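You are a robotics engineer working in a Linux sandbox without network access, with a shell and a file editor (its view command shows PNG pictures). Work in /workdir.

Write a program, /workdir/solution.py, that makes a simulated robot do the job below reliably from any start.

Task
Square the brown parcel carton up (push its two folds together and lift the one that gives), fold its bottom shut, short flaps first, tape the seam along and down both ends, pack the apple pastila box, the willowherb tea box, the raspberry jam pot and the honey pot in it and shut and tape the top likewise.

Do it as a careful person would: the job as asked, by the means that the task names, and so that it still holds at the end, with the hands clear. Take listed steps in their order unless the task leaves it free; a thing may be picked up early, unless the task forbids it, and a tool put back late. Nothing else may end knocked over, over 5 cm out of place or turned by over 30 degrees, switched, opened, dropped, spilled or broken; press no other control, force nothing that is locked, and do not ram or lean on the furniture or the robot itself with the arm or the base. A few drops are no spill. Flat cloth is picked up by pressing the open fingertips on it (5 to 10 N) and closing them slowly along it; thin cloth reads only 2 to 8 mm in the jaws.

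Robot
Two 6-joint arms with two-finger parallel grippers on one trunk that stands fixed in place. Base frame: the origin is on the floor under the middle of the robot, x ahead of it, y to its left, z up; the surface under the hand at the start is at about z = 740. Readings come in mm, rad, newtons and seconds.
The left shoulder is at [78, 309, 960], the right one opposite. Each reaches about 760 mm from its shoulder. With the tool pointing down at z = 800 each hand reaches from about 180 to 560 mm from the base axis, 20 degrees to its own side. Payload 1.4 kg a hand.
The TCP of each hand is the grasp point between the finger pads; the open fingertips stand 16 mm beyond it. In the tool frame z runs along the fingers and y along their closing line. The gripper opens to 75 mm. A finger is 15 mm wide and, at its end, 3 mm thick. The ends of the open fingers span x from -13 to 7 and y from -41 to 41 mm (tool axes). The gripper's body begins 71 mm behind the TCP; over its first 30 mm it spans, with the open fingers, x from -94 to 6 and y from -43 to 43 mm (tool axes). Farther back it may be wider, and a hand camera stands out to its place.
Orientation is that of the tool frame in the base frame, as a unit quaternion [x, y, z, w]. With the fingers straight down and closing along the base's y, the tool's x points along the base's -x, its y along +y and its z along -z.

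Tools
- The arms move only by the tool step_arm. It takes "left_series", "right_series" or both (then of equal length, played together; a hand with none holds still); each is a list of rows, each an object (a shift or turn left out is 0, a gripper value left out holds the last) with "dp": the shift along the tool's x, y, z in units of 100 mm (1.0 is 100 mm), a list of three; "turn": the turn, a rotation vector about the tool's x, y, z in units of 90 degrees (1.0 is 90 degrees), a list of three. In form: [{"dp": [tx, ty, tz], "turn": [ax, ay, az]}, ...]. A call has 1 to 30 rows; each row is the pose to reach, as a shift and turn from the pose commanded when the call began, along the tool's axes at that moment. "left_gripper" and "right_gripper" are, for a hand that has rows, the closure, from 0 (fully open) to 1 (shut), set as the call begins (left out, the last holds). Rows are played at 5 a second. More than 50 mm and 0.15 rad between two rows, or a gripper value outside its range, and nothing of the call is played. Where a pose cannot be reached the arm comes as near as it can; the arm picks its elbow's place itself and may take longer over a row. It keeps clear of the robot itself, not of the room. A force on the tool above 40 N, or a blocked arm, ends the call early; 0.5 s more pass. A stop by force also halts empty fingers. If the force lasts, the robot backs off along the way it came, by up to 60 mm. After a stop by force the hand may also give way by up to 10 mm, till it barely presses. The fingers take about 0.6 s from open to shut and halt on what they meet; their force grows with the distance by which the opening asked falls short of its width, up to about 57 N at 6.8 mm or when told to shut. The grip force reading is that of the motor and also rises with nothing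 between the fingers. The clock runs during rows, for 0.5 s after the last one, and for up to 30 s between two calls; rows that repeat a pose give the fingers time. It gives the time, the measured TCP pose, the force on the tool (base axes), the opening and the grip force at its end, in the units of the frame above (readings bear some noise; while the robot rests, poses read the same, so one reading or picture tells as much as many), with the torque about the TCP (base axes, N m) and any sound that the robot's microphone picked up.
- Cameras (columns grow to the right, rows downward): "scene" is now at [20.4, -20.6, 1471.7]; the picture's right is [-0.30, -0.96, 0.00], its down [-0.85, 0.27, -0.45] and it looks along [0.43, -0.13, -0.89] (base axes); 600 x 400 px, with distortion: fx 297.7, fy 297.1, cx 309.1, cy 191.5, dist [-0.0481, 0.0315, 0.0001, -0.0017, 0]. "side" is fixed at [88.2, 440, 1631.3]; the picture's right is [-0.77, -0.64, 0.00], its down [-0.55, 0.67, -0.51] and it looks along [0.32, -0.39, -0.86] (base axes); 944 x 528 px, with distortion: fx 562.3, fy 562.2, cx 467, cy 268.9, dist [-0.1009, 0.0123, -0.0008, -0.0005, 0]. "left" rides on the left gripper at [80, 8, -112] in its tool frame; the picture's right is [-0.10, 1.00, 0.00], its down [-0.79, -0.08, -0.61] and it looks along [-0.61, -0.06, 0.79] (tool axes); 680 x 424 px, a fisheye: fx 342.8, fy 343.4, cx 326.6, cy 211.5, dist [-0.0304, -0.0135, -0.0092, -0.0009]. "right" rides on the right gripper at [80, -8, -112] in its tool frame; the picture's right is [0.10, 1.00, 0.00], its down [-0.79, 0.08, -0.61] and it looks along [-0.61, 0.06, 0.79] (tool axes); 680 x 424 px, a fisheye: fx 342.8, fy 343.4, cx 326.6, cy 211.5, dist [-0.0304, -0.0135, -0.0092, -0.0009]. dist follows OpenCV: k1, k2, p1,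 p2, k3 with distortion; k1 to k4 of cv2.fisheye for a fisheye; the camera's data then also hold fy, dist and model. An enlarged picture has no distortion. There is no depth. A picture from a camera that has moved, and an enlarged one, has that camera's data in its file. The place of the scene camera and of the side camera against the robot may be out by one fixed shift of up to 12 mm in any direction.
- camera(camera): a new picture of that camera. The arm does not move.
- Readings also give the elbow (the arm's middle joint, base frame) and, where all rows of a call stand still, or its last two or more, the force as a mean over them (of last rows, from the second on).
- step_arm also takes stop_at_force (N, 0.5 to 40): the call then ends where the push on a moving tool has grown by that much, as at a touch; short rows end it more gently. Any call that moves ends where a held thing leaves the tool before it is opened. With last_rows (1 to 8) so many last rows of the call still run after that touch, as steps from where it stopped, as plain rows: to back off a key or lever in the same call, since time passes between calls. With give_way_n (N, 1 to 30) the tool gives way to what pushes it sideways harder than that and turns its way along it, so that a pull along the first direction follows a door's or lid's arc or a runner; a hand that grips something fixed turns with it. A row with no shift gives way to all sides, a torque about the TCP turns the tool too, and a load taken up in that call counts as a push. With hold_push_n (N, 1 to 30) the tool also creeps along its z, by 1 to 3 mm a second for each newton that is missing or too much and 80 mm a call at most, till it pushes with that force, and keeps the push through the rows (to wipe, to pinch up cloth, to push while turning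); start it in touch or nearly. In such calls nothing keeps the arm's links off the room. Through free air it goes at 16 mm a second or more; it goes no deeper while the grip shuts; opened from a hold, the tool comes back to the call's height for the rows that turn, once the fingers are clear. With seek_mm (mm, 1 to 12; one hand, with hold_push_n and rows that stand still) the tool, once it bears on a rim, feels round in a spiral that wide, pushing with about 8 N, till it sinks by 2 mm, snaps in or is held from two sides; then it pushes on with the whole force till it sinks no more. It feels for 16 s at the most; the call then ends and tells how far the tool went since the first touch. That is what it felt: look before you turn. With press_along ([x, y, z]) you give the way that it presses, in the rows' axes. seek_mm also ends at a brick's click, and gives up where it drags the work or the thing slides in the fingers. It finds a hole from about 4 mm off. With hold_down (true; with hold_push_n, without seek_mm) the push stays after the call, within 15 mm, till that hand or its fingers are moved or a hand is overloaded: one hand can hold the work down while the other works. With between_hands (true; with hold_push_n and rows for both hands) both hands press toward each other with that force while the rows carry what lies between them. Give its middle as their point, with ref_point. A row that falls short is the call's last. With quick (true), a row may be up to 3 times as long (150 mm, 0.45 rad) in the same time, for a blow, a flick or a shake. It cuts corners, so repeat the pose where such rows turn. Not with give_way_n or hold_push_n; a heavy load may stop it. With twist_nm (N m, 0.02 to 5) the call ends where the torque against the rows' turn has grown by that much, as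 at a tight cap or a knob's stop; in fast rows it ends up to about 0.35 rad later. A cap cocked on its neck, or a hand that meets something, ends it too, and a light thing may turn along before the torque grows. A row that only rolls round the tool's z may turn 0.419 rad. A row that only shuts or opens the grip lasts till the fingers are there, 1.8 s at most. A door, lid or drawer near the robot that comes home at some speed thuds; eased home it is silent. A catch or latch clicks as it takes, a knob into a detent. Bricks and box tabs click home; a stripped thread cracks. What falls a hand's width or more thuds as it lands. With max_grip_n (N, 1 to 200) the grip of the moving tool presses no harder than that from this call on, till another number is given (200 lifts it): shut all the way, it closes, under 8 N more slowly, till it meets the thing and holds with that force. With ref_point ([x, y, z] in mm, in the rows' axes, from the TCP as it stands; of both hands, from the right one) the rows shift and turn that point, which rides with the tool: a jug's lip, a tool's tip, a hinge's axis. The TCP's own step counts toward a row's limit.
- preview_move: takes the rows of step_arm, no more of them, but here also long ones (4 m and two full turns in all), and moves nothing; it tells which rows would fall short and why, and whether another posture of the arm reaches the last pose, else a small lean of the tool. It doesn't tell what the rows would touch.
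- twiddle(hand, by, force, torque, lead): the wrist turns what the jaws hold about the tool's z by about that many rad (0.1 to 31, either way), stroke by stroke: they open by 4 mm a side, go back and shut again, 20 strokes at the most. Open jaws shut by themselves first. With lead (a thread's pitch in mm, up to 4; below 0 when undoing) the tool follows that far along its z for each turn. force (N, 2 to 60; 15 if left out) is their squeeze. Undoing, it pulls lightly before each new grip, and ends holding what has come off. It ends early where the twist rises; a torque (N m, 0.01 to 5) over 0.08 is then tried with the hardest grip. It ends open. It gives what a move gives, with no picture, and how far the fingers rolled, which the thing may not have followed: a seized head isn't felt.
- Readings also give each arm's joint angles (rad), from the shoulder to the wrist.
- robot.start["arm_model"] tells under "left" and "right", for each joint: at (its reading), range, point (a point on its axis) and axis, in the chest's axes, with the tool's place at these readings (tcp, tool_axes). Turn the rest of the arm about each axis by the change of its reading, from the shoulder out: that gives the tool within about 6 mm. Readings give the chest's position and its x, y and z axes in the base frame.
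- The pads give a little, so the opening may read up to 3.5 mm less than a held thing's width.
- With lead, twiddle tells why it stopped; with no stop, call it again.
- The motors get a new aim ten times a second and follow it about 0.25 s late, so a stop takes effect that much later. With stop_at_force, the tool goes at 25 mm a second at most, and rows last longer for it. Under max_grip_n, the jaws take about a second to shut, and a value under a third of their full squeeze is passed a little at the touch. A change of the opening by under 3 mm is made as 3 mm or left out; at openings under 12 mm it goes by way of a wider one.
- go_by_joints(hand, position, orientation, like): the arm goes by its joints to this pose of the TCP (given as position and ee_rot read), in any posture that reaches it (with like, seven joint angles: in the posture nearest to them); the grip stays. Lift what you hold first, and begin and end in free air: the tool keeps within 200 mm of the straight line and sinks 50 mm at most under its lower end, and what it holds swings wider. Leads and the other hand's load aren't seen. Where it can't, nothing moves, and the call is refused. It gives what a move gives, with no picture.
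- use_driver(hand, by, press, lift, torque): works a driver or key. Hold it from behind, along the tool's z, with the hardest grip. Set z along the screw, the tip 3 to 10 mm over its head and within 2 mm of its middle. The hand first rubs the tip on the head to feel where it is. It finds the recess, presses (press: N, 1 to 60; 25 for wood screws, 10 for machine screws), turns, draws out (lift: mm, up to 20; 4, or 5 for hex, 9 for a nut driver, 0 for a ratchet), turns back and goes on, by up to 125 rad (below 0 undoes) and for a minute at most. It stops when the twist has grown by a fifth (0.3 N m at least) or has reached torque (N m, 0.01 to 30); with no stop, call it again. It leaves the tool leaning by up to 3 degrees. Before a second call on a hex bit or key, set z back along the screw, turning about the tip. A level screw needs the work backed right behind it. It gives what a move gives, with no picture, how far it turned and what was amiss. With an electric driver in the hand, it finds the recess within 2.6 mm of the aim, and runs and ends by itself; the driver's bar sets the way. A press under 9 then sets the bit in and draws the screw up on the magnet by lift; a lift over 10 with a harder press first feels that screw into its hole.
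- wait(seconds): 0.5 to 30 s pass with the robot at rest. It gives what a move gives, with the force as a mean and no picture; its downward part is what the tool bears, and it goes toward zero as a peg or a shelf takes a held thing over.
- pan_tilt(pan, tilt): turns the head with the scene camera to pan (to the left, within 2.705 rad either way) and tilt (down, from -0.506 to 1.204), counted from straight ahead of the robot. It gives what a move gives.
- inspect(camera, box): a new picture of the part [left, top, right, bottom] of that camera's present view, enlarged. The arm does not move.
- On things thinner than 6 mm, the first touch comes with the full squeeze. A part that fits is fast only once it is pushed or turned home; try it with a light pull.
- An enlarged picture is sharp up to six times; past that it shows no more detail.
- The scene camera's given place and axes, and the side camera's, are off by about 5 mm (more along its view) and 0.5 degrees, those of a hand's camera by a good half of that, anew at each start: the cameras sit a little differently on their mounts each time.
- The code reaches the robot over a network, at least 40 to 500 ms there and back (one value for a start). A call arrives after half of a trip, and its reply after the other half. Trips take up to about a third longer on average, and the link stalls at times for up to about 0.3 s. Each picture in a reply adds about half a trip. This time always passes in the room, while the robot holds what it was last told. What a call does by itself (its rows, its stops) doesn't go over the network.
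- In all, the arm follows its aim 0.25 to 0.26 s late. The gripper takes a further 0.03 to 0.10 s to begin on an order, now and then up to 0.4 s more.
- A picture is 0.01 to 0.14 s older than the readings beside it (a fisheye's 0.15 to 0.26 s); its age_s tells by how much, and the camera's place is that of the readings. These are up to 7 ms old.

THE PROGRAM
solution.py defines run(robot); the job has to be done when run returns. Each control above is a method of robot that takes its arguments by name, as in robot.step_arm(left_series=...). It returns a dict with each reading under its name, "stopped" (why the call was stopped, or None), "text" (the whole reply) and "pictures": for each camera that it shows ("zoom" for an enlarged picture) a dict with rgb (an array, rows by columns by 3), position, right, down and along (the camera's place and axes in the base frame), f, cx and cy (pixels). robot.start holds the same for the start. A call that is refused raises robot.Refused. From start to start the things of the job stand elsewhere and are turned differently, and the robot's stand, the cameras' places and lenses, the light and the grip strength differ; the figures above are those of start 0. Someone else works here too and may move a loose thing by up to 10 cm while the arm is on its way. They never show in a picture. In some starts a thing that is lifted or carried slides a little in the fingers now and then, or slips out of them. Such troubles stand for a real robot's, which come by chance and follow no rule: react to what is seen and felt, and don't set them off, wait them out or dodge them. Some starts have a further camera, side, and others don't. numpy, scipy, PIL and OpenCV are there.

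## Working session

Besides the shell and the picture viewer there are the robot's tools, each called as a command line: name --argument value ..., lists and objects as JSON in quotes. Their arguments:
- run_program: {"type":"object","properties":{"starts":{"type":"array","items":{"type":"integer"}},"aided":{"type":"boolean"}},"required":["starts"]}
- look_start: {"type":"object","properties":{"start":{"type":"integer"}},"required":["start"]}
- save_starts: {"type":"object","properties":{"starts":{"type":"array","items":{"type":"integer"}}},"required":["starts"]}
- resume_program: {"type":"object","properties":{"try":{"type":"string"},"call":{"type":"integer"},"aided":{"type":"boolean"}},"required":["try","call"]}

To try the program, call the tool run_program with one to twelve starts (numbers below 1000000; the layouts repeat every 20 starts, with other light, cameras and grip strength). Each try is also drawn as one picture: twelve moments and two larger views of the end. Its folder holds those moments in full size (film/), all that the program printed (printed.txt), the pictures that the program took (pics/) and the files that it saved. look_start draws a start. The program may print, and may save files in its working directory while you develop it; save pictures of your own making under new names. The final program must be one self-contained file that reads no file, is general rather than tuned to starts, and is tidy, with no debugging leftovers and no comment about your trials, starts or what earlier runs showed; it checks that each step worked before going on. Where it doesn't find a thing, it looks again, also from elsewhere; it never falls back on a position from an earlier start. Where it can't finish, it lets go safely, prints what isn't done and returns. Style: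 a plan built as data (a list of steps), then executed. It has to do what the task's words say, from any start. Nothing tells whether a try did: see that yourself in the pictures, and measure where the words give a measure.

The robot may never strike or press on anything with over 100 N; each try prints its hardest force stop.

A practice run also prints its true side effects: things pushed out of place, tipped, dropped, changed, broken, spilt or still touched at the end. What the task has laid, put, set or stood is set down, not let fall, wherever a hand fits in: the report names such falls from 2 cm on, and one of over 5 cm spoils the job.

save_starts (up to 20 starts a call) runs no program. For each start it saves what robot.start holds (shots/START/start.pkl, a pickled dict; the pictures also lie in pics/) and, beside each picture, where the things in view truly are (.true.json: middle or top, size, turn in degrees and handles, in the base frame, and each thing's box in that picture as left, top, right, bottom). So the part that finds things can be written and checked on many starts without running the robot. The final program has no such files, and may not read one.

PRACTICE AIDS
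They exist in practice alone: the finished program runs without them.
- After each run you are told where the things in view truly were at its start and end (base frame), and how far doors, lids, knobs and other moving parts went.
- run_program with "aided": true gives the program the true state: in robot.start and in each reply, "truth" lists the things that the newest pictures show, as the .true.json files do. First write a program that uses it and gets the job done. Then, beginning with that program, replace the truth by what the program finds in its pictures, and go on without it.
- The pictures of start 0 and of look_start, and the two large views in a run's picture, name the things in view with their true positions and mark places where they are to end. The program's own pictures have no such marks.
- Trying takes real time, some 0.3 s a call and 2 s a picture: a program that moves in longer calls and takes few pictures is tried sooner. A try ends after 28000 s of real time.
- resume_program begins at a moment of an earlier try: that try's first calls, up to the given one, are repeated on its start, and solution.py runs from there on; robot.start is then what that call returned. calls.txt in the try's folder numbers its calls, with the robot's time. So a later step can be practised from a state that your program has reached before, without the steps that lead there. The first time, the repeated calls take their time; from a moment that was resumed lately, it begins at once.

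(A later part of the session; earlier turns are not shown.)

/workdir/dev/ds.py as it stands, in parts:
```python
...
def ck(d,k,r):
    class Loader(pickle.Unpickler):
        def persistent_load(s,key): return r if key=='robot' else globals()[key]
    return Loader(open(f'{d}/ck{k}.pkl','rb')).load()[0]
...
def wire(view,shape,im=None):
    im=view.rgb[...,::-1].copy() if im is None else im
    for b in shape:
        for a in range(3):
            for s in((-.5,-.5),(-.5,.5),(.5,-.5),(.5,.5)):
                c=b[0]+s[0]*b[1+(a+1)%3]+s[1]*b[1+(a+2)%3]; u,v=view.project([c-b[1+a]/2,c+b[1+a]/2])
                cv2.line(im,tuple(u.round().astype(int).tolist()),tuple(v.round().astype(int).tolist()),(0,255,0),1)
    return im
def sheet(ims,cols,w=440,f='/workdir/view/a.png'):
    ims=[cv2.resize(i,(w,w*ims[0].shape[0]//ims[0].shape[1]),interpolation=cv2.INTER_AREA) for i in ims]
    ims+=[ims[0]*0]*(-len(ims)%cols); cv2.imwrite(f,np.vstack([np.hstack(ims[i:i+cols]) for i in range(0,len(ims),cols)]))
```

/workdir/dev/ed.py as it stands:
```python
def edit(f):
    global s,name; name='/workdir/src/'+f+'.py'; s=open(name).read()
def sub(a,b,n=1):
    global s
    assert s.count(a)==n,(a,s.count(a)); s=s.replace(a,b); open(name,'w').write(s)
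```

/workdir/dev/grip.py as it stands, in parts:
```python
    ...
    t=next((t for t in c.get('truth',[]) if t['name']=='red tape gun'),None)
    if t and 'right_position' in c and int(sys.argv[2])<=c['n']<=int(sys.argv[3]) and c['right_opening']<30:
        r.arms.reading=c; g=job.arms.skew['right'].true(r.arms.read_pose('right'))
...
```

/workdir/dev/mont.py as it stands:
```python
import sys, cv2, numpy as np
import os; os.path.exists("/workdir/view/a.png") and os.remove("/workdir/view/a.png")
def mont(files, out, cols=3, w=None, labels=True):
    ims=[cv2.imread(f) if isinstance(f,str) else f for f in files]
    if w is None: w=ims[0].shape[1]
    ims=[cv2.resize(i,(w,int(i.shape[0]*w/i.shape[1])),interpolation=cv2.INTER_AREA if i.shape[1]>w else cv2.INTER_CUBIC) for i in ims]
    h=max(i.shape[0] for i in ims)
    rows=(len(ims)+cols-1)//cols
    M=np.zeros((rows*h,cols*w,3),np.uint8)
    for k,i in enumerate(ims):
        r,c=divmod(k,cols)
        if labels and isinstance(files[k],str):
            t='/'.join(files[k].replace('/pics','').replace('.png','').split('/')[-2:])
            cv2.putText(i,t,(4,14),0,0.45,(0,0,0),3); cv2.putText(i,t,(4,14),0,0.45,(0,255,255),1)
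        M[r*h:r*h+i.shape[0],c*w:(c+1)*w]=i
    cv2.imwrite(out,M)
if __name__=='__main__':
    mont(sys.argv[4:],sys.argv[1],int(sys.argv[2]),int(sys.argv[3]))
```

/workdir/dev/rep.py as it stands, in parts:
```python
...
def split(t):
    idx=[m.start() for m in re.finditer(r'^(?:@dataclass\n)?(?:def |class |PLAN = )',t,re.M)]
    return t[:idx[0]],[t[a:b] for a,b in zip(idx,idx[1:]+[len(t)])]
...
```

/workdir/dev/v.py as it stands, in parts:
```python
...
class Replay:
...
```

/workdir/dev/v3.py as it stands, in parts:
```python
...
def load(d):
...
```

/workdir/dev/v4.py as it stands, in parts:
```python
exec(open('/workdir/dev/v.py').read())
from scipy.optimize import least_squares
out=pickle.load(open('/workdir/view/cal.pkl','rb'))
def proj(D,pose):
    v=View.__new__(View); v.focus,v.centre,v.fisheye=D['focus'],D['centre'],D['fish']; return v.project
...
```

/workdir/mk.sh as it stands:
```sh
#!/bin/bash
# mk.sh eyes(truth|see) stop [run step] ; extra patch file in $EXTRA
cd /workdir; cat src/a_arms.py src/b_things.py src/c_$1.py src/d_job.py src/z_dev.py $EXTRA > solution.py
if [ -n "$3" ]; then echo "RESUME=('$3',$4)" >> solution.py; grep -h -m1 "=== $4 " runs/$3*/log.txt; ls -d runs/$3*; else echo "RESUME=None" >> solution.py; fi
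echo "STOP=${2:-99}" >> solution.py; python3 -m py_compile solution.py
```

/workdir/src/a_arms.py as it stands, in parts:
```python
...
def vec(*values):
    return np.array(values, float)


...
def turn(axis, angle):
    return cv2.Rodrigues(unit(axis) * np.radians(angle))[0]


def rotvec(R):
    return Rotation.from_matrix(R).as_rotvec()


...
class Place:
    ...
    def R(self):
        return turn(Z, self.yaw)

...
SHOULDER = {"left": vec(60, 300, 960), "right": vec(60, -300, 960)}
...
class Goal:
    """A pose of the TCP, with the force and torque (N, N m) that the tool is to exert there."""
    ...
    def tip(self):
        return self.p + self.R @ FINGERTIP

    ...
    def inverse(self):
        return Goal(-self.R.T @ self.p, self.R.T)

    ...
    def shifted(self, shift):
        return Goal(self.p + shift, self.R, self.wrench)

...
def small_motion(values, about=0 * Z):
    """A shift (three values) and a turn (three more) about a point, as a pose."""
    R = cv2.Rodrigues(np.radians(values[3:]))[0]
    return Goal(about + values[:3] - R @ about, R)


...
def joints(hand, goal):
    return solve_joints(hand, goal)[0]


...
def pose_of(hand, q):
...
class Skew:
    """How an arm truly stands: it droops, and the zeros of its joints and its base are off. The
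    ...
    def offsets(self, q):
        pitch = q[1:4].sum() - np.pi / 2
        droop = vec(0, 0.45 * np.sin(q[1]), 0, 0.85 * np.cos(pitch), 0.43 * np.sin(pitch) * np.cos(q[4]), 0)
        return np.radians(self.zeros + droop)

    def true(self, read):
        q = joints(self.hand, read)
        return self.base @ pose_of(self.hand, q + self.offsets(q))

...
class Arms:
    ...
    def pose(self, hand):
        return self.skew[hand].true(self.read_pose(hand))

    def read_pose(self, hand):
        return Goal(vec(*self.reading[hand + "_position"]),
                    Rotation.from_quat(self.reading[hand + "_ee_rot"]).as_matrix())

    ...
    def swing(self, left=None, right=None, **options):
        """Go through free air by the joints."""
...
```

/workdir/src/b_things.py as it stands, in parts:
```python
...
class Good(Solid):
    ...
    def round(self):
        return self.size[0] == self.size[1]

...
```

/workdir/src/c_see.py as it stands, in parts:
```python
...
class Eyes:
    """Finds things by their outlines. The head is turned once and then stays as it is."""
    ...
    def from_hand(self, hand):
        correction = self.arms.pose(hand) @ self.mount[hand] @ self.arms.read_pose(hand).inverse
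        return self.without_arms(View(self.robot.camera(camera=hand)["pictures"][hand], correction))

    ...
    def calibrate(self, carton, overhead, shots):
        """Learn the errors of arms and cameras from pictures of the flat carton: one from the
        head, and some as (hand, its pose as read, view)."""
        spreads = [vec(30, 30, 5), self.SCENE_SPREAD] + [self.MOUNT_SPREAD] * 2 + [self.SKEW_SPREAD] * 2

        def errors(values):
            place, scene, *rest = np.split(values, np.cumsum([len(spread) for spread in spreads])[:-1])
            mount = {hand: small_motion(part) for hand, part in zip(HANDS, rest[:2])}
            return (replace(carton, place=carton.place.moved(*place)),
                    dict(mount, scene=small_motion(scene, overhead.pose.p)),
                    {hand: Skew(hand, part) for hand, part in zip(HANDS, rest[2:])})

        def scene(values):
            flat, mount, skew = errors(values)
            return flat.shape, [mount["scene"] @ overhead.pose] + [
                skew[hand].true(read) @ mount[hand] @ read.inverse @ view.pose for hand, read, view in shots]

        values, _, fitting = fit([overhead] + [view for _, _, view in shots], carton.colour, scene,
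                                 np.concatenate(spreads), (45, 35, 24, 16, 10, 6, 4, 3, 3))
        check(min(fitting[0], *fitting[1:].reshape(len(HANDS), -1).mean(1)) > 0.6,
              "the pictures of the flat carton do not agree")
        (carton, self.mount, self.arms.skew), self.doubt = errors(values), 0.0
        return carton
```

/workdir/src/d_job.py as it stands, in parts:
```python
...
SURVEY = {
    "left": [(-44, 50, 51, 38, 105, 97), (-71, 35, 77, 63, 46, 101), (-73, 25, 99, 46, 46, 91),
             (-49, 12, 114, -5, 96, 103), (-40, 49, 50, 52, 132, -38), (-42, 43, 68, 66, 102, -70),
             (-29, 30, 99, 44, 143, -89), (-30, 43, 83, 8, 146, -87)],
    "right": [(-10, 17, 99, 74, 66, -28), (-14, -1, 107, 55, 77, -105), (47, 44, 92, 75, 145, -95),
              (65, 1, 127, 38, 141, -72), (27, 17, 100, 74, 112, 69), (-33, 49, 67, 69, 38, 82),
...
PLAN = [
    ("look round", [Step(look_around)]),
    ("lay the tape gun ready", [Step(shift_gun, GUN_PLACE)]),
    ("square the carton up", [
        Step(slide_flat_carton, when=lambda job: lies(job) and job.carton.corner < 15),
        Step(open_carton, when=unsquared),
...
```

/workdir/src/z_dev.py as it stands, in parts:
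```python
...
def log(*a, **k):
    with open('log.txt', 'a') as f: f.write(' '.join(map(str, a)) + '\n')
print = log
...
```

```bash
cd /workdir && cat > dev/v5.py <<'EOF'
exec(open('/workdir/dev/v4.py').read().replace("exec(open('/workdir/dev/v.py').read())","__name__='__main__';exec(open('/workdir/dev/v.py').read());__name__='x'"))
np.set_printoptions(precision=1)
def free(D):
    read=Goal(*D['read']); cam=Goal(*D['cam']); pr=proj(D,None)
    f=lambda x:((pr(D['pts'],small_motion(x,read.p)@cam)-D['tg'])*D['nr']).sum(1)
    s=least_squares(f,np.zeros(6)+.01); return s.x,np.sqrt((s.fun**2).mean())
for d,h in (('runs/076_start18','right'),('runs/072_start6','right'),('runs/072_start7','left')):
    print(d,h); v=out[d]['v']; sk=Skew(h,v[33:] if h=='right' else v[21:33]); print(' base shift at shoulder',(sk.base@Goal(SHOULDER[h],np.eye(3))).p-SHOULDER[h])
    for D in out[d]['data']:
        if D['h']==h:
            x,e=free(D); read=Goal(*D['read']); t=sk.true(read)
            print(np.degrees(joints(h,read)).round(), x[:3], f'|{np.linalg.norm(x[:3]):.0f}|', x[3:], f'|{np.linalg.norm(x[3:]):.1f}| {e:.2f}  model',t.p-read.p,np.degrees(rotvec(t.R@read.R.T)))
EOF
python3 dev/v5.py
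```

```text
runs/076_start18 right
 base shift at shoulder [ 46.  -12.5   8. ]
[-10.  17.  99.  74.  66. -27.] [  0.8 -14.4  14.7] |21| [4.9 9.3 0.4] |10.5| 0.29  model [ 7.9  3.9 15. ] [3.5 9.8 1. ]
[ -14.   -1.  107.   55.   77. -105.] [  1.5  -1.5 -17.9] |18| [4.  9.1 1.6] |10.1| 0.22  model [  7.   10.  -15.8] [ 3.9 10.   2.2]
[ 47.  44.  92.  76. 145. -94.] [ 23.8 -30.4   2.6] |39| [-7.1 10.  -1.2] |12.3| 0.13  model [ 21.1 -26.    1.3] [-6.3  9.6 -0.3]
[ 65.   1. 128.  37. 141. -72.] [ 12.7 -35.1 -10.5] |39| [-10.1   7.7   0.8] |12.7| 0.16  model [ 27.6 -33.6 -13. ] [-8.9  7.7  1.9]
[ 27.  17. 100.  74. 112.  69.] [  2.7 -26.   11.2] |28| [-2.8 11.3  0.2] |11.6| 0.20  model [  2.  -22.1   9.6] [-2.7 11.   0.9]
[-33.  48.  67.  68.  38.  81.] [ 2.5 -8.   4.1] |9| [7.6 6.9 0.3] |10.3| 0.24  model [26.7 11.   4.2] [6.4 7.7 1. ]
[-41.  31. 121.  59.  29.  94.] [28.4 -7.1 12.3] |32| [ 7.6  5.4 -0.8] |9.4| 0.29  model [31.6  6.3 14.7] [ 6.8  6.4 -0.1]
[-58.   3. 142.  14.  25.  90.] [-0.3  0.1 -2.8] |3| [8.7 3.6 0.9] |9.5| 0.33  model [34.5 15.   0. ] [8.5 4.3 1.7]
runs/072_start6 right
 base shift at shoulder [19.6 -3.5  4.2]
[-10.  17.  99.  74.  66. -28.] [-9.2 -3.5  7.7] |12| [ 1.1  4.  -1.9] |4.6| 0.30  model [3.2 1.1 8.7] [ 0.7  4.5 -1.4]
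[ -14.   -1.  108.   54.   77. -105.] [-10.   -2.3  -6.3] |12| [ 2.3  4.2 -1.2] |5.0| 0.30  model [ 0.5  2.3 -4.1] [ 1.7  4.3 -1.2]
[ 47.  44.  92.  75. 145. -95.] [  1.  -10.7   3.8] |11| [-3.3  1.8 -1.8] |4.1| 0.26  model [ 11.  -12.8   3.4] [-2.3  2.2 -1.3]
[ 65.   1. 127.  38. 141. -72.] [  3.2 -12.8  -3.8] |14| [-3.8  2.3 -1.5] |4.7| 0.20  model [ 12.8 -15.4  -3.3] [-3.   2.3 -0.7]
[ 27.  17. 100.  74. 112.  69.] [-7.2 -7.1  5.1] |11| [-2.1  3.3 -1.8] |4.3| 0.25  model [ 3.5 -9.4  5.3] [-1.6  3.3 -1.5]
[-33.  49.  67.  69.  38.  81.] [ 2.2 -3.4 -1. ] |4| [ 4.   4.3 -1. ] |5.9| 0.23  model [11.3  1.5  3.7] [ 2.9  4.4 -1. ]
[-41.  31. 122.  59.  29.  94.] [ 5.7 -2.5  4.1] |7| [ 3.7  4.2 -0.8] |5.7| 0.29  model [13.7  1.1  6.9] [ 3.   3.8 -0.8]
[-58.   3. 142.  14.  25.  90.] [1.5 0.1 2. ] |2| [ 5.   2.1 -0.5] |5.5| 0.27  model [14.5  4.2  2. ] [ 4.8  2.5 -0.5]
runs/072_start7 left
 base shift at shoulder [-20.4   4.9  12.9]
[-44.  49.  52.  36. 105.  97.] [-11.9 -12.   18.8] |25| [-4.2 -4.1 -0.3] |5.9| 0.25  model [-11.1  -7.4  23.8] [-3.8 -3.9 -0.5]
[-71.  35.  77.  63.  46. 102.] [-19.  -13.4   5. ] |24| [-4.8 -1.6 -0.7] |5.2| 0.33  model [-17.5  -9.9   8.9] [-5.7 -1.1 -0.4]
[-73.  26.  99.  46.  46.  91.] [-20.5 -13.    4.6] |25| [-4.9 -1.8 -0.7] |5.2| 0.29  model [-18.5  -8.3   9.9] [-5.8 -0.9 -0.5]
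[-49.  12. 114.  -6.  96. 103.] [-19.1  -8.3  24. ] |32| [-4.3 -3.8 -0.7] |5.8| 0.24  model [-18.5  -0.6  29. ] [-4.1 -3.7 -0.6]
[-40.  49.  49.  52. 132. -38.] [ -7.8 -13.9   7.4] |18| [-3.7 -4.4 -1.1] |5.9| 0.25  model [-9.4 -6.  13.3] [-3.6 -4.4 -0.4]
[-42.  43.  69.  65. 102. -70.] [ -4.6 -13.    4.4] |14| [-3.6 -4.  -0.7] |5.4| 0.28  model [ -6.  -10.2   8.4] [-4.1 -4.3 -0.5]
[-29.  30.  99.  44. 143. -89.] [-11.8  -4.3   4.5] |13| [-2.9 -4.9 -0.8] |5.8| 0.26  model [-13.   -0.2  10. ] [-2.9 -5.5 -0.3]
[-30.  42.  84.   7. 146. -87.] [-12.9  -4.2  13.5] |19| [-2.6 -5.2 -0.3] |5.8| 0.23  model [-18.2   2.   16.6] [-2.6 -5.  -0.3]
```

```bash
cd /workdir && cat > /tmp/e.py <<'EOF'
exec(open('/workdir/dev/ed.py').read())
edit('c_see')
sub('''        (carton, self.mount, self.arms.skew), self.doubt = errors(values), 0.0
        return carton
''','''        (flat, self.mount, self.arms.skew), self.doubt = errors(values), 0.0
        return flat
''')
EOF
python3 /tmp/e.py; python3 dev/v3.py runs/071_start2 runs/072* runs/073* runs/075_start1[679] runs/076_start18 > /dev/null; cat > dev/v5.py <<'EOF'
exec(open('/workdir/dev/v4.py').read().replace("exec(open('/workdir/dev/v.py').read())","__name__='__main__';exec(open('/workdir/dev/v.py').read());__name__='x'"))
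np.set_printoptions(precision=1)
def frames(q):
    a=np.degrees(q); R1=turn(Z,a[0]); R2=R1@turn(Y,a[1]); R3=R2@turn(Y,a[2]); R4=R3@turn(Y,a[3]); R5=R4@turn(X,a[4]-90); return [R1,R2,R3,R4,R5]
def solve2(R,h,links,rot=0,per=False):
    data=[D for D in R['data'] if D['h']==h]
    for D in data: D['q']=joints(h,Goal(*D['read'])); D['F']=frames(D['q']); D['rel']=Goal(*D['read']).inverse@Goal(*D['cam']); D['pr']=proj(D,None)
    sp=np.r_[Eyes.MOUNT_SPREAD,Eyes.SKEW_SPREAD*np.r_[[1]*6,[8]*3,[1]*3],[20.0]*3*len(links)]
    def res(x,prior=True):
        v=x*sp; sk=Skew(h,v[6:18]); m=small_motion(v[:6]); o=[]
        for D in data:
            P=pose_of(h,D['q']+sk.offsets(D['q']))
            for k,l in enumerate(links): P=P.shifted(D['F'][l]@v[18+3*k:21+3*k])
            P=sk.base@P@m@D['rel']
            o.append(((D['pr'](D['pts'],P)-D['tg'])*D['nr']).sum(1))
        return np.r_[np.concatenate(o)/3,x] if prior else o
    s=least_squares(res,np.zeros(len(sp)),method='lm',max_nfev=400)
    return np.array([np.sqrt((o**2).mean()) for o in res(s.x,False)]),s.x*sp
R=out['runs/076_start18']
for links in ([],[0],[1],[2],[3],[4]):
    print(links,*solve2(R,'right',links))
print([D['rel'].p.round(1).tolist() for D in R['data'][8:]])
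C=pickle.load(open('runs/076_start18/calls.pkl','rb'))
for c in C[21:37:2]:
    q=np.delete(c['right_joint angles'],2); g=Goal(vec(*c['right_position']),Rotation.from_quat(c['right_ee_rot']).as_matrix()); print(np.degrees(q-joints('right',g)),end=' ')
EOF
python3 dev/v5.py
```

```text
[] [2.9 3.9 5.8 5.3 3.7 5.3 4.6 4.2] [  2.5   1.1 -11.5   1.   -0.3  -0.   -0.   -2.2   3.3   8.3  -2.3  -1.5  -8.6  -3.5   3.   -0.1   0.7  -0. ]
[0] [3.  3.7 5.4 5.3 3.6 5.6 4.8 3.8] [  1.8   0.1 -10.5   0.8  -0.4  -0.   -0.   -2.3   4.1   8.4  -2.4  -1.6 -16.3  -1.6   1.4  -0.3  -0.   -0.    8.   -1.7   1. ]
[1] [3.3 2.8 5.2 5.8 2.7 3.3 4.9 3.9] [  4.6   1.9 -19.5   1.   -0.6  -0.   -0.2   0.3   0.4   9.   -2.4  -1.5   7.8  -2.5   2.9   0.2  -0.6   0.  -13.4  -0.6 -16.7]
[2] [2.8 3.9 5.5 5.5 3.5 5.4 4.8 4.1] [  2.7   1.4 -11.2   1.   -0.3  -0.   -0.   -2.5   0.8  10.6  -2.5  -1.5  -2.3  -2.2  14.4  -0.3   1.2   0.   11.9  -1.8   1.6]
[3] [2.5 2.9 4.6 5.  2.4 2.9 4.1 4. ] [  3.5   3.7 -17.    1.2  -0.   -0.    0.7   2.5  -2.2   8.5  -2.8  -0.5  21.6  -0.6  -2.9  -0.3   0.8   0.   30.8  -2.9   4.7]
[4] [2.4 2.9 5.2 4.2 2.6 3.3 3.5 4.4] [ 2.9  3.3 -8.7  1.3  0.1 -0.   0.8  2.7 -2.   7.9 -3.4 -0.7 21.  -0.9 -4.8 -0.2  1.3  0.  29.8 -6.5 -5.9]
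[[80.2, -8.6, -111.2], [80.6, -8.1, -111.4], [79.7, -9.2, -109.5], [81.0, -9.0, -110.4], [80.3, -7.7, -111.0], [79.0, -7.2, -109.1], [80.3, -7.9, -109.6], [81.0, -7.9, -110.2]]
[ 0.  -0.   0.1  0.   0.   0. ] Traceback (most recent call last):
  File "/workdir/dev/v5.py", line 25, in <module>
    q=np.delete(c['right_joint angles'],2); g=Goal(vec(*c['right_position']),Rotation.from_quat(c['right_ee_rot']).as_matrix()); print(np.degrees(q-joints('right',g)),end=' ')
                ~^^^^^^^^^^^^^^^^^^^^^^
KeyError: 'right_joint angles'
```

```bash
cd /workdir && python3 - <<'EOF'
s=open('dev/v5.py').read().split("R=out[")[0]
open('dev/v5.py','w').write(s)
exec(s)
import itertools
R=out['runs/076_start18']; full=R['data'][8:]; res=[]
for n in (1,2,3):
  res=[]
  for drop in itertools.combinations(range(8),n):
    R['data']=[D for k,D in enumerate(full) if k not in drop]; e,x=solve2(R,'right',[]); res.append((np.sqrt((e**2).mean()),np.array(drop)+1,x))
  for r in sorted(res,key=lambda r:r[0])[:3]: print(f'{r[0]:.2f}',r[1],r[2])
EOF
```

```text
3.75 [4] [ 0.4  0.  -9.3  1.3  0.3 -0.1 -1.2 -0.2  1.3  9.5 -1.3 -3.  -6.3 -3.9  4.1  0.9 -0.1 -0.1]
4.00 [6] [  4.2   3.5 -11.6   1.1  -0.6  -0.1  -0.1  -2.8   5.    6.5  -2.4  -1.4  -9.6  -4.1  -0.   -0.1   0.5  -0. ]
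4.07 [8] [ 3.9  0.1 -8.4  0.3 -0.5 -0.   1.   1.2  1.7  8.  -2.7 -0.3 -5.1 -1.8  3.3 -0.8 -0.3  0.1]
1.91 [6 8] [ 3.8  2.1 -5.3 -0.2  0.2  0.   2.5  0.4  2.7  6.9 -3.3  1.4 -3.4 -0.6  5.1 -1.4 -0.2  0.2]
2.56 [3 4] [  1.1  -1.9 -11.2   1.7   0.4  -0.   -1.   -0.1  -2.   12.7  -0.9  -2.7  -3.2  -0.8  -2.7   2.   -0.9  -0.1]
2.73 [4 8] [ 0.6 -0.5  3.5  0.5  0.2 -0.  -0.4  3.1 -2.6 10.3 -1.4 -2.  -0.9 -4.6 14.7  0.5  0.6 -0. ]
1.13 [4 6 8] [ 2.7  1.4  0.4  0.   0.1 -0.   0.9  1.   1.   8.  -2.3 -0.5 -2.4 -3.2  9.  -0.3  0.2  0.1]
1.66 [5 6 8] [ 6.9  1.6 -7.1 -0.5  0.1  0.   2.2  0.9  3.3  5.7 -3.3  1.  -4.8  1.2  2.8 -1.5 -0.3  0.1]
1.67 [3 4 5] [  7.6  -1.7 -11.8   1.7   0.3  -0.1  -1.6   0.9  -1.5  10.1  -2.2  -3.6  -5.6   5.3  -1.8   1.1   1.9  -0.1]
```

```bash
cd /workdir && cat > /tmp/t.py <<'EOF'
src=open('/workdir/dev/v3.py').read().split('out={}')[0]; exec(src)
r,c,over,shots=load('runs/076_start18')
r.eyes.calibrate(c,over,shots)
v,ins,fi,a=FITS[-1]; print(v[:9])
sh,poses=a[2](v); ims=[]; ims2=[]
for (h,read,vw),p in list(zip(shots,poses[1:]))[8:]:
    by,_,f2=_fit([vw],'brown',lambda by:(sh,[p@small_motion(by)]),vec(10,10,10,1,1,1),(45,30,20,10,6,4,3))
    P=p@small_motion(by); t=P@vw.pose.inverse@read; print(t.p-read.p,np.degrees(rotvec(t.R@read.R.T)),f2)
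    old=vw.pose; vw.pose=p; ims.append(wire(vw,sh)); vw.pose=P; ims2.append(wire(vw,sh)); vw.pose=old
sheet([ims[k] for k in (3,5,6,7)]+[ims2[k] for k in (3,5,6,7)],4,480)
EOF
python3 /tmp/t.py
```

```text
[ 1.  -9.2 -0.6  5.6 -2.7  3.6 -0.1  0.3 -0.6]
[ 0.4 -4.2 16.8] [4.3 9.2 0.9] [1.]
[  3.6   7.4 -17.3] [3.9 9.3 2.3] [1.]
[ 22.8 -21.7   2.7] [-7.   9.9 -0.6] [1.]
[ 11.9 -27.9  -9.8] [-10.1   7.7   1.5] [1.]
[  2.4 -18.4  11.3] [-2.8 11.3  0.8] [1.]
[5.1 2.1 3.8] [7.6 7.1 1. ] [1.]
[29.7  1.5 12.5] [ 7.6  5.5 -0.1] [1.]
[ 1.9  8.3 -2. ] [8.6 3.7 1.5] [1.]
```

View /workdir/view/a.png

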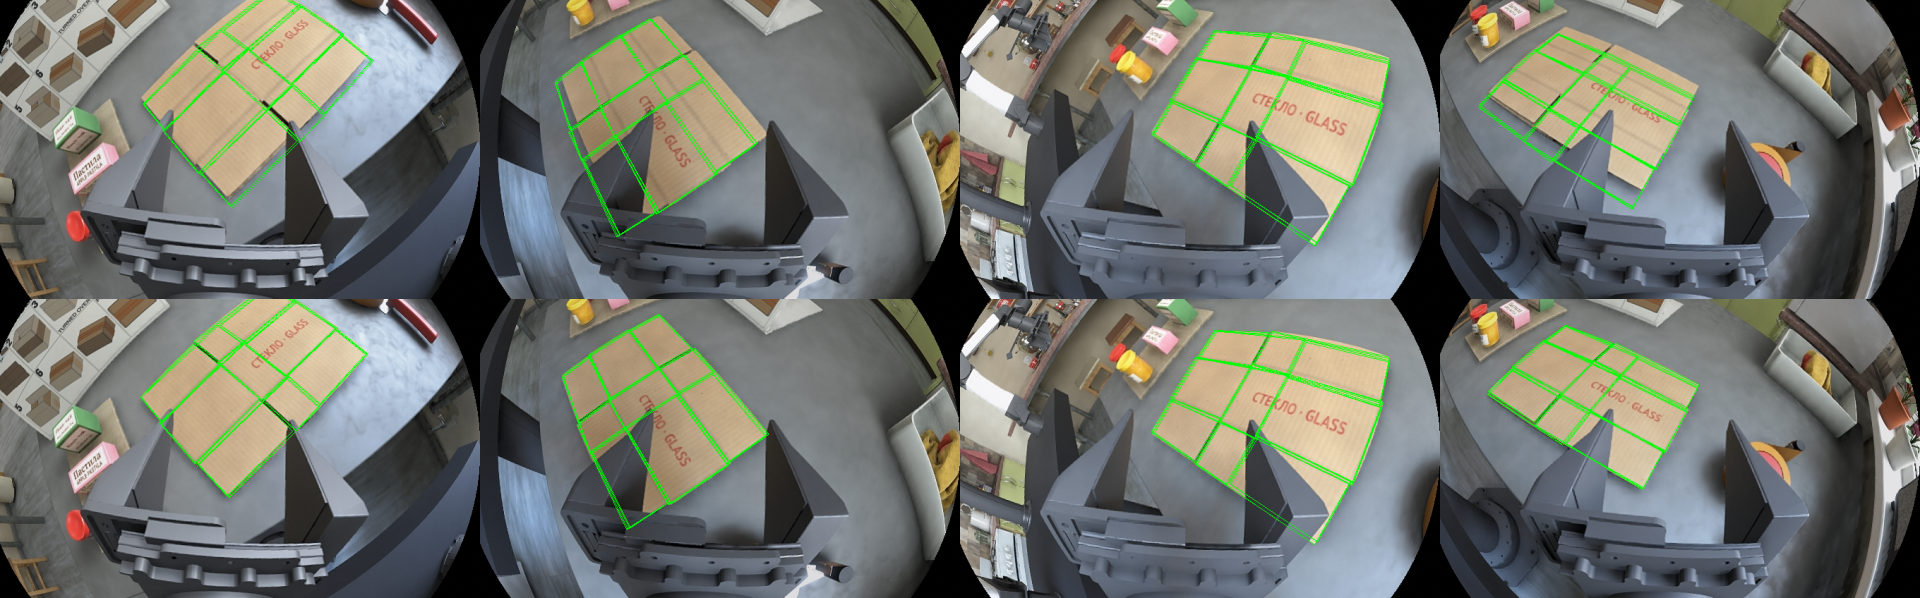

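```bash
cd /workdir && cat > /tmp/t.py <<'EOF'
exec(open('/workdir/dev/v5.py').read())
def free(D):
    read=Goal(*D['read']); cam=Goal(*D['cam']); pr=proj(D,None)
    f=lambda x:((pr(D['pts'],small_motion(x,read.p)@cam)-D['tg'])*D['nr']).sum(1)
    s=least_squares(f,np.zeros(6)+.01); return small_motion(s.x,read.p)@read
for d,h in (('runs/076_start18','right'),('runs/072_start6','right'),('runs/072_start4','right'),('runs/076_start18','left')):
    print(d,h); v=out[d]['v']; sk=Skew(h,v[33:] if h=='right' else v[21:33]); m=small_motion(v[15:21] if h=='right' else v[9:15])
    for D in out[d]['data']:
        if D['h']==h:
            t=free(D)@m.inverse; read=Goal(*D['read']); q=joints(h,read)
            print(np.degrees(q).round(), read.p.round(), t.p-read.p, np.degrees(joints(h,t)-q), t.p-sk.true(read).p)
EOF
python3 /tmp/t.py; python3 dev/mont.py view/a.png 2 900 shots/18/pics/*side.png shots/17/pics/*side.png shots/18/pics/*scene.png shots/17/pics/*scene.png; ls shots/18/pics shots/17/pics runs/076_start18/film
```

```text
runs/076_start18 right
[-10.  17.  99.  74.  66. -27.] [ 328. -298.  934.] [ 1.8 -5.4 12. ] [ -1.9   9.5 -11.3  13.3  -2.2  -3.9] [-6.1 -9.2 -3. ]
[ -14.   -1.  107.   55.   77. -105.] [ 406. -390.  984.] [  4.6   9.  -19.9] [ 0.4  9.6 -8.6  9.3 -2.3 -1.4] [-2.3 -1.  -4. ]
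[ 47.  44.  92.  76. 145. -94.] [ 416. -154.  903.] [ 23.4 -23.   -0.2] [-5.2  4.5 -7.2  8.1  0.7 -8.2] [ 2.3  3.  -1.5]
[ 65.   1. 128.  37. 141. -72.] [ 318. -116.  975.] [ 13.6 -26.5 -12.7] [ -5.9   0.8   0.2   3.8  -3.7 -10.2] [-14.    7.1   0.3]
[ 27.  17. 100.  74. 112.  69.] [ 320. -195.  919.] [  2.2 -21.    9.6] [-4.1  7.7 -9.5 10.8 -0.6 -5.8] [ 0.2  1.1 -0. ]
[-33.  48.  67.  68.  38.  81.] [ 520. -412.  941.] [3.6 4.  1.9] [  0.4   8.7 -13.8  16.   -2.2  -1.4] [-23.1  -7.   -2.3]
[-41.  31. 121.  59.  29.  94.] [ 368. -348.  896.] [29.   4.3 11.4] [ 3.9  4.9 -8.5  8.7 -4.   4.5] [-2.6 -2.  -3.3]
[-58.   3. 142.  14.  25.  90.] [ 341. -431.  960.] [ 3.1  9.8 -5. ] [ 1.6  3.2 -2.2  6.9 -1.2  1.5] [-31.4  -5.2  -5. ]
runs/072_start6 right
[-10.  17.  99.  74.  66. -28.] [ 328. -297.  934.] [ 3.1 -1.6  6.6] [-0.7  4.  -5.3  5.3 -0.5  0.9] [-0.1 -2.8 -2.1]
[ -14.   -1.  108.   54.   77. -105.] [ 406. -390.  984.] [ 1.6  1.8 -6.5] [ 0.1  4.3 -4.4  4.5 -0.6  1.4] [ 1.1 -0.4 -2.4]
[ 47.  44.  92.  75. 145. -95.] [ 417. -154.  901.] [ 9.7 -8.9  1.5] [-1.9  3.1 -3.9  4.9  1.3  0.5] [-1.2  3.9 -1.9]
[ 65.   1. 127.  38. 141. -72.] [ 319. -117.  976.] [13.2 -9.4 -5.4] [-3.4  2.5 -1.6  1.3 -0.6 -3. ] [ 0.4  6.  -2.1]
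[ 27.  17. 100.  74. 112.  69.] [ 320. -194.  919.] [ 3.5 -7.7  5.1] [-1.6  3.5 -4.7  5.2  0.2  0.1] [ 0.   1.8 -0.2]
[-33.  49.  67.  69.  38.  81.] [ 521. -412.  942.] [11.3 -1.1 -3. ] [ 0.4  6.1 -9.2  7.4 -1.4  1.8] [ 0.  -2.6 -6.8]
[-41.  31. 122.  59.  29.  94.] [ 369. -347.  896.] [14.   0.5  2.9] [ 1.8  2.3 -3.7  3.3 -1.7  4.2] [ 0.3 -0.6 -4. ]
[-58.   3. 142.  14.  25.  90.] [ 341. -432.  960.] [11.7  2.  -0.6] [ 2.4  1.7 -0.8 -1.9 -0.2  7. ] [-2.8 -2.2 -2.6]
runs/072_start4 right
[-10.  17.  99.  75.  66. -28.] [ 327. -300.  936.] [ 2.1 -8.5  3. ] [-2.1 -1.4  0.7 -1.  -1.  -1.4] [ 1.  -4.7 -1.3]
[ -14.   -1.  107.   55.   77. -105.] [ 406. -391.  985.] [ 0.9 -6.3  7.9] [-1.9 -1.2  0.1 -0.7 -1.9 -1.3] [ 2.  -2.5 -3.6]
[ 47.  44.  92.  76. 145. -95.] [ 418. -153.  902.] [-7.3 -3.  -3.6] [ 0.4 -0.3  1.5 -0.6 -0.9  3.1] [-0.5  2.4 -1.3]
[ 65.   1. 127.  38. 141. -72.] [ 319. -116.  976.] [-5.6 -1.1  2.7] [ 0.7 -1.6  0.2  1.2 -0.8  2.1] [ 0.7 -0.7  1.7]
[ 27.  17. 100.  74. 112.  69.] [ 320. -195.  919.] [-1.1  1.1  3.5] [-0.3 -2.3  1.5 -1.3 -0.9  0.5] [-0.3 -0.9  1.6]
[-33.  49.  67.  68.  38.  82.] [ 524. -412.  940.] [  1.2 -14.2   1.3] [-1.6  2.4 -3.6  2.1 -1.7 -2.5] [ 5.1 -5.3 -8.4]
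[-41.  31. 121.  59.  29.  94.] [ 371. -347.  898.] [ -2.6 -10.8   3.2] [-2.2  0.4 -0.6  1.2 -0.4 -3.4] [ 2.3 -2.9 -4.8]
[-58.   3. 142.  13.  25.  91.] [ 342. -432.  960.] [-11.4 -12.   10. ] [-3.8  1.  -2.9  6.8 -3.1 -7.8] [-2.7 -7.3 -3.3]
runs/076_start18 left
[-44.  49.  51.  37. 105.  97.] [ 519. -148.  966.] [3.  5.1 1.9] [ 0.5  0.4 -1.5  2.4 -0.   3.2] [-0.7  2.5  0.4]
[-71.  35.  77.  63.  46. 101.] [342. -72. 975.] [3.3 0.7 4.1] [ 0.4  0.3 -1.4  2.1 -0.3  3.4] [-2.4 -2.9  0.9]
[-73.  25.  99.  46.  46.  91.] [317. -37. 950.] [1.6 1.1 4.2] [ 0.1  0.1 -0.8  2.1 -0.7  3.1] [-4.3 -4.2  0.6]
[-49.  12. 114.  -6.  96. 103.] [ 423.  -78. 1004.] [ 1.4  5.4 -1.8] [ 0.8 -0.4  0.2  1.6  0.7  3.3] [-0.8  0.3 -2.4]
[-40.  49.  50.  52. 132. -38.] [ 380. -140.  985.] [2.4 5.  0.5] [ 0.3  1.4 -3.7  3.9 -0.4  3.6] [-1.4  0.4  0. ]
[-42.  43.  69.  66. 102. -70.] [339. -53. 890.] [2.7 6.9 4.4] [ 0.6  1.  -2.8  3.2 -0.5  3.5] [ 0.5 -0.   0.2]
[-29.  30.  99.  44. 143. -89.] [329. -31. 941.] [1.6 6.7 0.7] [ 0.9  1.  -2.1  3.9 -0.1  4.7] [ 1.8  1.8 -2.1]
[-30.  42.  83.   7. 146. -87.] [ 436. -103.  970.] [ 5.1  6.  -1.8] [ 0.8  0.7 -2.   3.4  0.1  3.8] [ 4.1  2.7 -1.7]
runs/076_start18/film:
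00_0s.png
01_19s.png
02_50s.png
03_91s.png
04_116s.png
05_147s.png
06_183s.png
07_229s.png
08_311s.png
09_424s.png
10_525s.png
11_650s.png

shots/17/pics:
000_left.json
000_left.png
000_left.true.json
000_right.json
000_right.png
000_right.true.json
000_scene.json
000_scene.png
000_scene.true.json
000_side.json
000_side.png
000_side.true.json

shots/18/pics:
000_left.json
000_left.png
000_left.true.json
000_right.json
000_right.png
000_right.true.json
000_scene.json
000_scene.png
000_scene.true.json
000_side.json
000_side.png
000_side.true.json
```

```bash
cd /workdir && cat > dev/grip2.py <<'EOF'
exec(open('/workdir/dev/ds.py').read())
for d in sys.argv[1:]:
    if not os.path.exists(d+'/ck15.pkl'): continue
    r=Replay(d); job=ck(d,1,r); L=open(d+'/log.txt').read().split('=== 14 ')[1].split('=== 18')[0]
    def n(pat,k=0):
        m=re.findall(r'\[(\d+)\] '+pat,L); return int(m[k]) if len(m)>k else -1
    o=f"{d[5:]:12s} z{job.arms.skew['right'].zeros[1:5]}"
    for k in (n(r'take_gun.* o22'),n('tape_seam'),n('press_roller')-1,n('tape_left_end'),n('tape_left_end',1)):
        c=next((c for c in r.C if c['n']==k),{}); t=next((t for t in c.get('truth',[]) if t['name']=='red tape gun'),None)
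        if t:
            r.arms.reading=c; g=job.arms.skew['right'].true(r.arms.read_pose('right')); o+=f" {(g.R.T@(vec(*t['centre'])-g.p)).round().astype(int)}{t['tilt']}"
    print(o)
EOF
python3 dev/grip2.py runs/071_start2 runs/072* runs/073* runs/075_start1[679] runs/076*
```

```text
071_start2   z[-0.3  0.8 -0.3  0.2]
072_start4   z[-0.   0.9 -3.  -1.3] [ 51 -21  -4]0 [ 58 -20  -9]94 [ 57 -17  -8]95 [ 48 -16  -9]91 [ 47 -15  -9]91
072_start5   z[-0.3  1.  -1.7  1.9] [ 50 -17  -6]0 [ 55 -17 -12]91 [ 54 -15 -11]91 [ 45 -13 -12]91 [ 46 -13 -13]91
072_start6   z[-0.1  0.8  3.6 -0.7] [ 47 -20  -7]0 [ 55 -19 -15]91 [ 54 -17 -15]91 [ 46 -12 -14]91 [ 46 -12 -15]91
072_start7   z[-0.   0.1 -2.   2.3] [ 51 -19  -6]0 [ 53 -17 -10]91 [ 53 -14  -9]90 [ 43 -13 -10]90 [ 43 -12 -10]90
072_start8   z[-0.   0.4  1.  -0.5] [ 49 -18  -6]0 [ 50 -13  -4]89 [ 50 -12  -4]88 [ 42 -10  -4]90 [ 43 -10  -5]90
072_start9   z[-0.   1.1  0.3 -0. ] [ 47 -20  -4]0 [ 56 -20 -15]91 [ 55 -17 -14]90 [ 45 -11 -12]91 [ 45 -11 -12]91
073_start10  z[-0.5  1.5  0.9 -0.5] [ 52 -19  -6]0 [ 57 -19 -14]91 [ 56 -17 -14]91 [ 47 -11 -14]91 [ 46 -12 -14]91
073_start11  z[-0.7  0.5  0.5  1.7] [ 50 -19  -6]0 [ 53 -17  20]113 [ 52 -15  20]114 [ 45 -14  20]93 [ 45 -15  21]93
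073_start12  z[-0.3  0.2  1.7  0.1] [ 49 -17  -5]0 [ 51 -17  -5]90 [ 51 -15  -6]89 [ 48 -14  -5]91 [ 47 -14  -7]91
073_start13  z[-0.2  0.4 -1.4 -1.5] [ 47 -22  -6]0 [ 52 -14 -12]90 [ 52 -12 -11]90 [ 45 -11 -10]91 [ 45 -10  -9]91
073_start14  z[0.2 0.4 1.2 1.7] [ 52 -18  -8]0 [ 56 -19 -11]91 [ 55 -17 -11]90 [ 50 -16 -11]91 [ 50 -17 -10]91
073_start15  z[ 0.8  1.5 -3.2  1.1] [ 52 -19  -6]0 [ 58 -19 -13]91 [ 57 -16 -12]91 [ 49 -13 -11]91 [ 49 -13 -12]91
075_start16  z[-0.2  1.  -1.4 -1.3] [ 51 -19  -7]0 [ 54 -17 -11]90 [ 55 -15 -11]90 [ 48 -13 -12]91 [ 48 -12 -12]90
075_start17  z[0.1 0.9 1.1 1.5] [ 50 -19  -5]0 [ 57 -21 -12]90 [ 56 -19 -13]90 [ 51 -16 -13]90 [ 49 -16 -13]90
075_start19  z[-0.2  0.5  0.2 -1.2] [ 50 -19  -6]0 [ 53 -17  -8]90 [ 53 -14  -9]89 [ 47 -11 -10]91 [ 46 -11 -12]91
076_start11  z[-0.7  0.5  0.5  1.7] [ 51 -20  -5]0 [ 55 -16 -11]91 [ 55 -15 -10]90 [ 48 -15 -10]91 [ 47 -15 -10]91
076_start18  z[-0.4  2.2  8.  -2.4] [ 50 -31  -6]0 [ 73 -20 -21]90 [ 68 -18 -32]90
```

View /workdir/view/a.png

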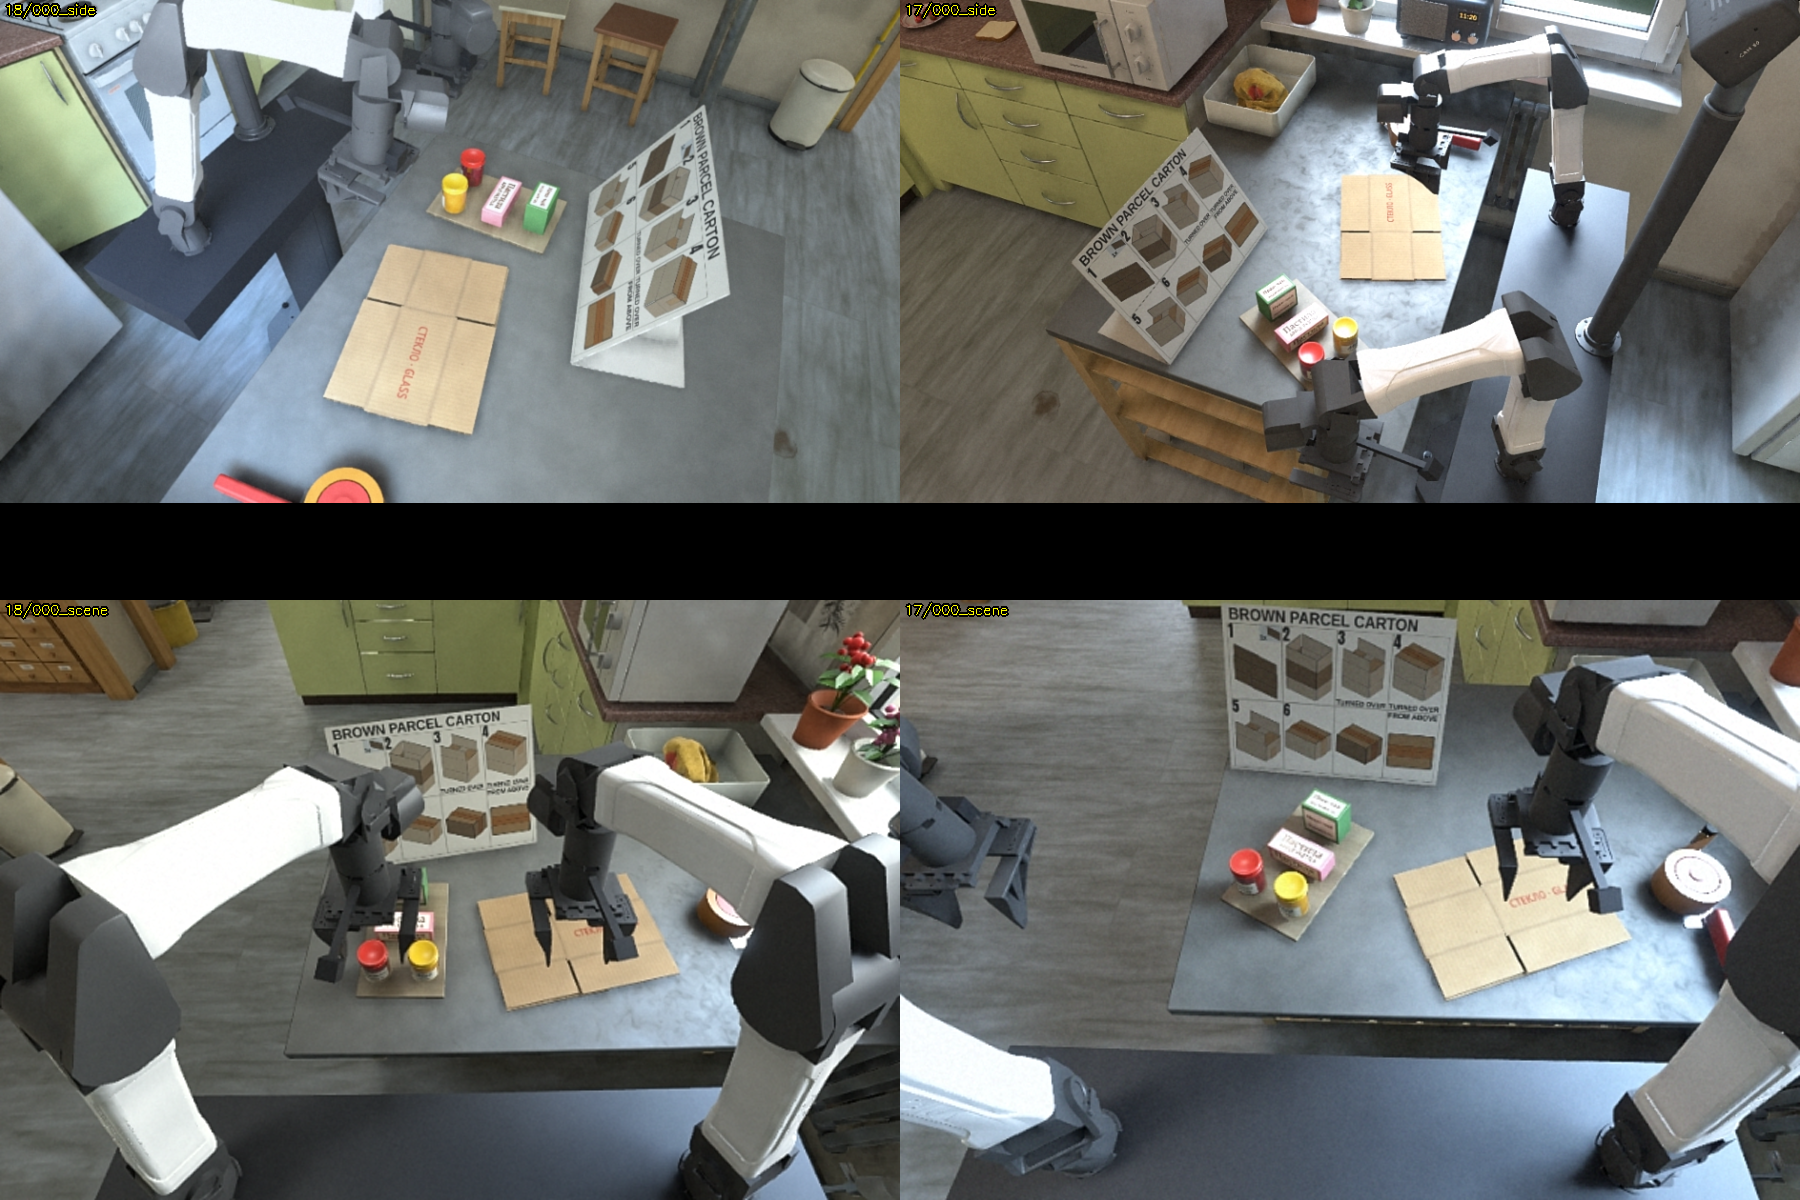

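```bash
cd /workdir && cat > /tmp/x2.py <<'EOF'
_la=look_around
def look_around(job):
    _la(job); S=np.array(SURVEY['right'],float); job.arms.skew['right']=Skew('right'); job.arms.goal['right']=job.arms.pose('right')
    for a,b in ((7,6),(6,5),(5,4),(4,7),(7,6)):
        for s in (0,.2,.4,.6,.8):
            job.arms.swing(right=pose_of('right',np.radians(S[a]+(S[b]-S[a])*s)),hold=5); job.eyes.from_hand('right')
    for a,b in ((0,1),(1,3),(3,2),(2,0)):
        for s in (0,.25,.5,.75):
            job.arms.swing(right=pose_of('right',np.radians(S[a]+(S[b]-S[a])*s)),hold=5); job.eyes.from_hand('right')
PLAN[0][1][0].action=look_around
EOF
python3 - <<'EOF'
exec(open('/workdir/dev/v.py').read())
S=np.array(SURVEY['right'],float)
for a,b in ((7,6),(6,5),(5,4),(4,7),(0,1),(1,3),(3,2),(2,0),(6,0)): print([int(pose_of('right',np.radians(S[a]+(S[b]-S[a])*s)).tip[2]) for s in (0,.25,.5,.75)],end=' ')
EOF
EXTRA=/tmp/x2.py ./mk.sh see 1
```

```text
[953, 934, 917, 902] [890, 895, 904, 915] [928, 904, 890, 889] [904, 873, 877, 907] [920, 921, 929, 946] [970, 949, 943, 949] [965, 954, 938, 916] [891, 880, 875, 886] [890, 902, 907, 910] 
```

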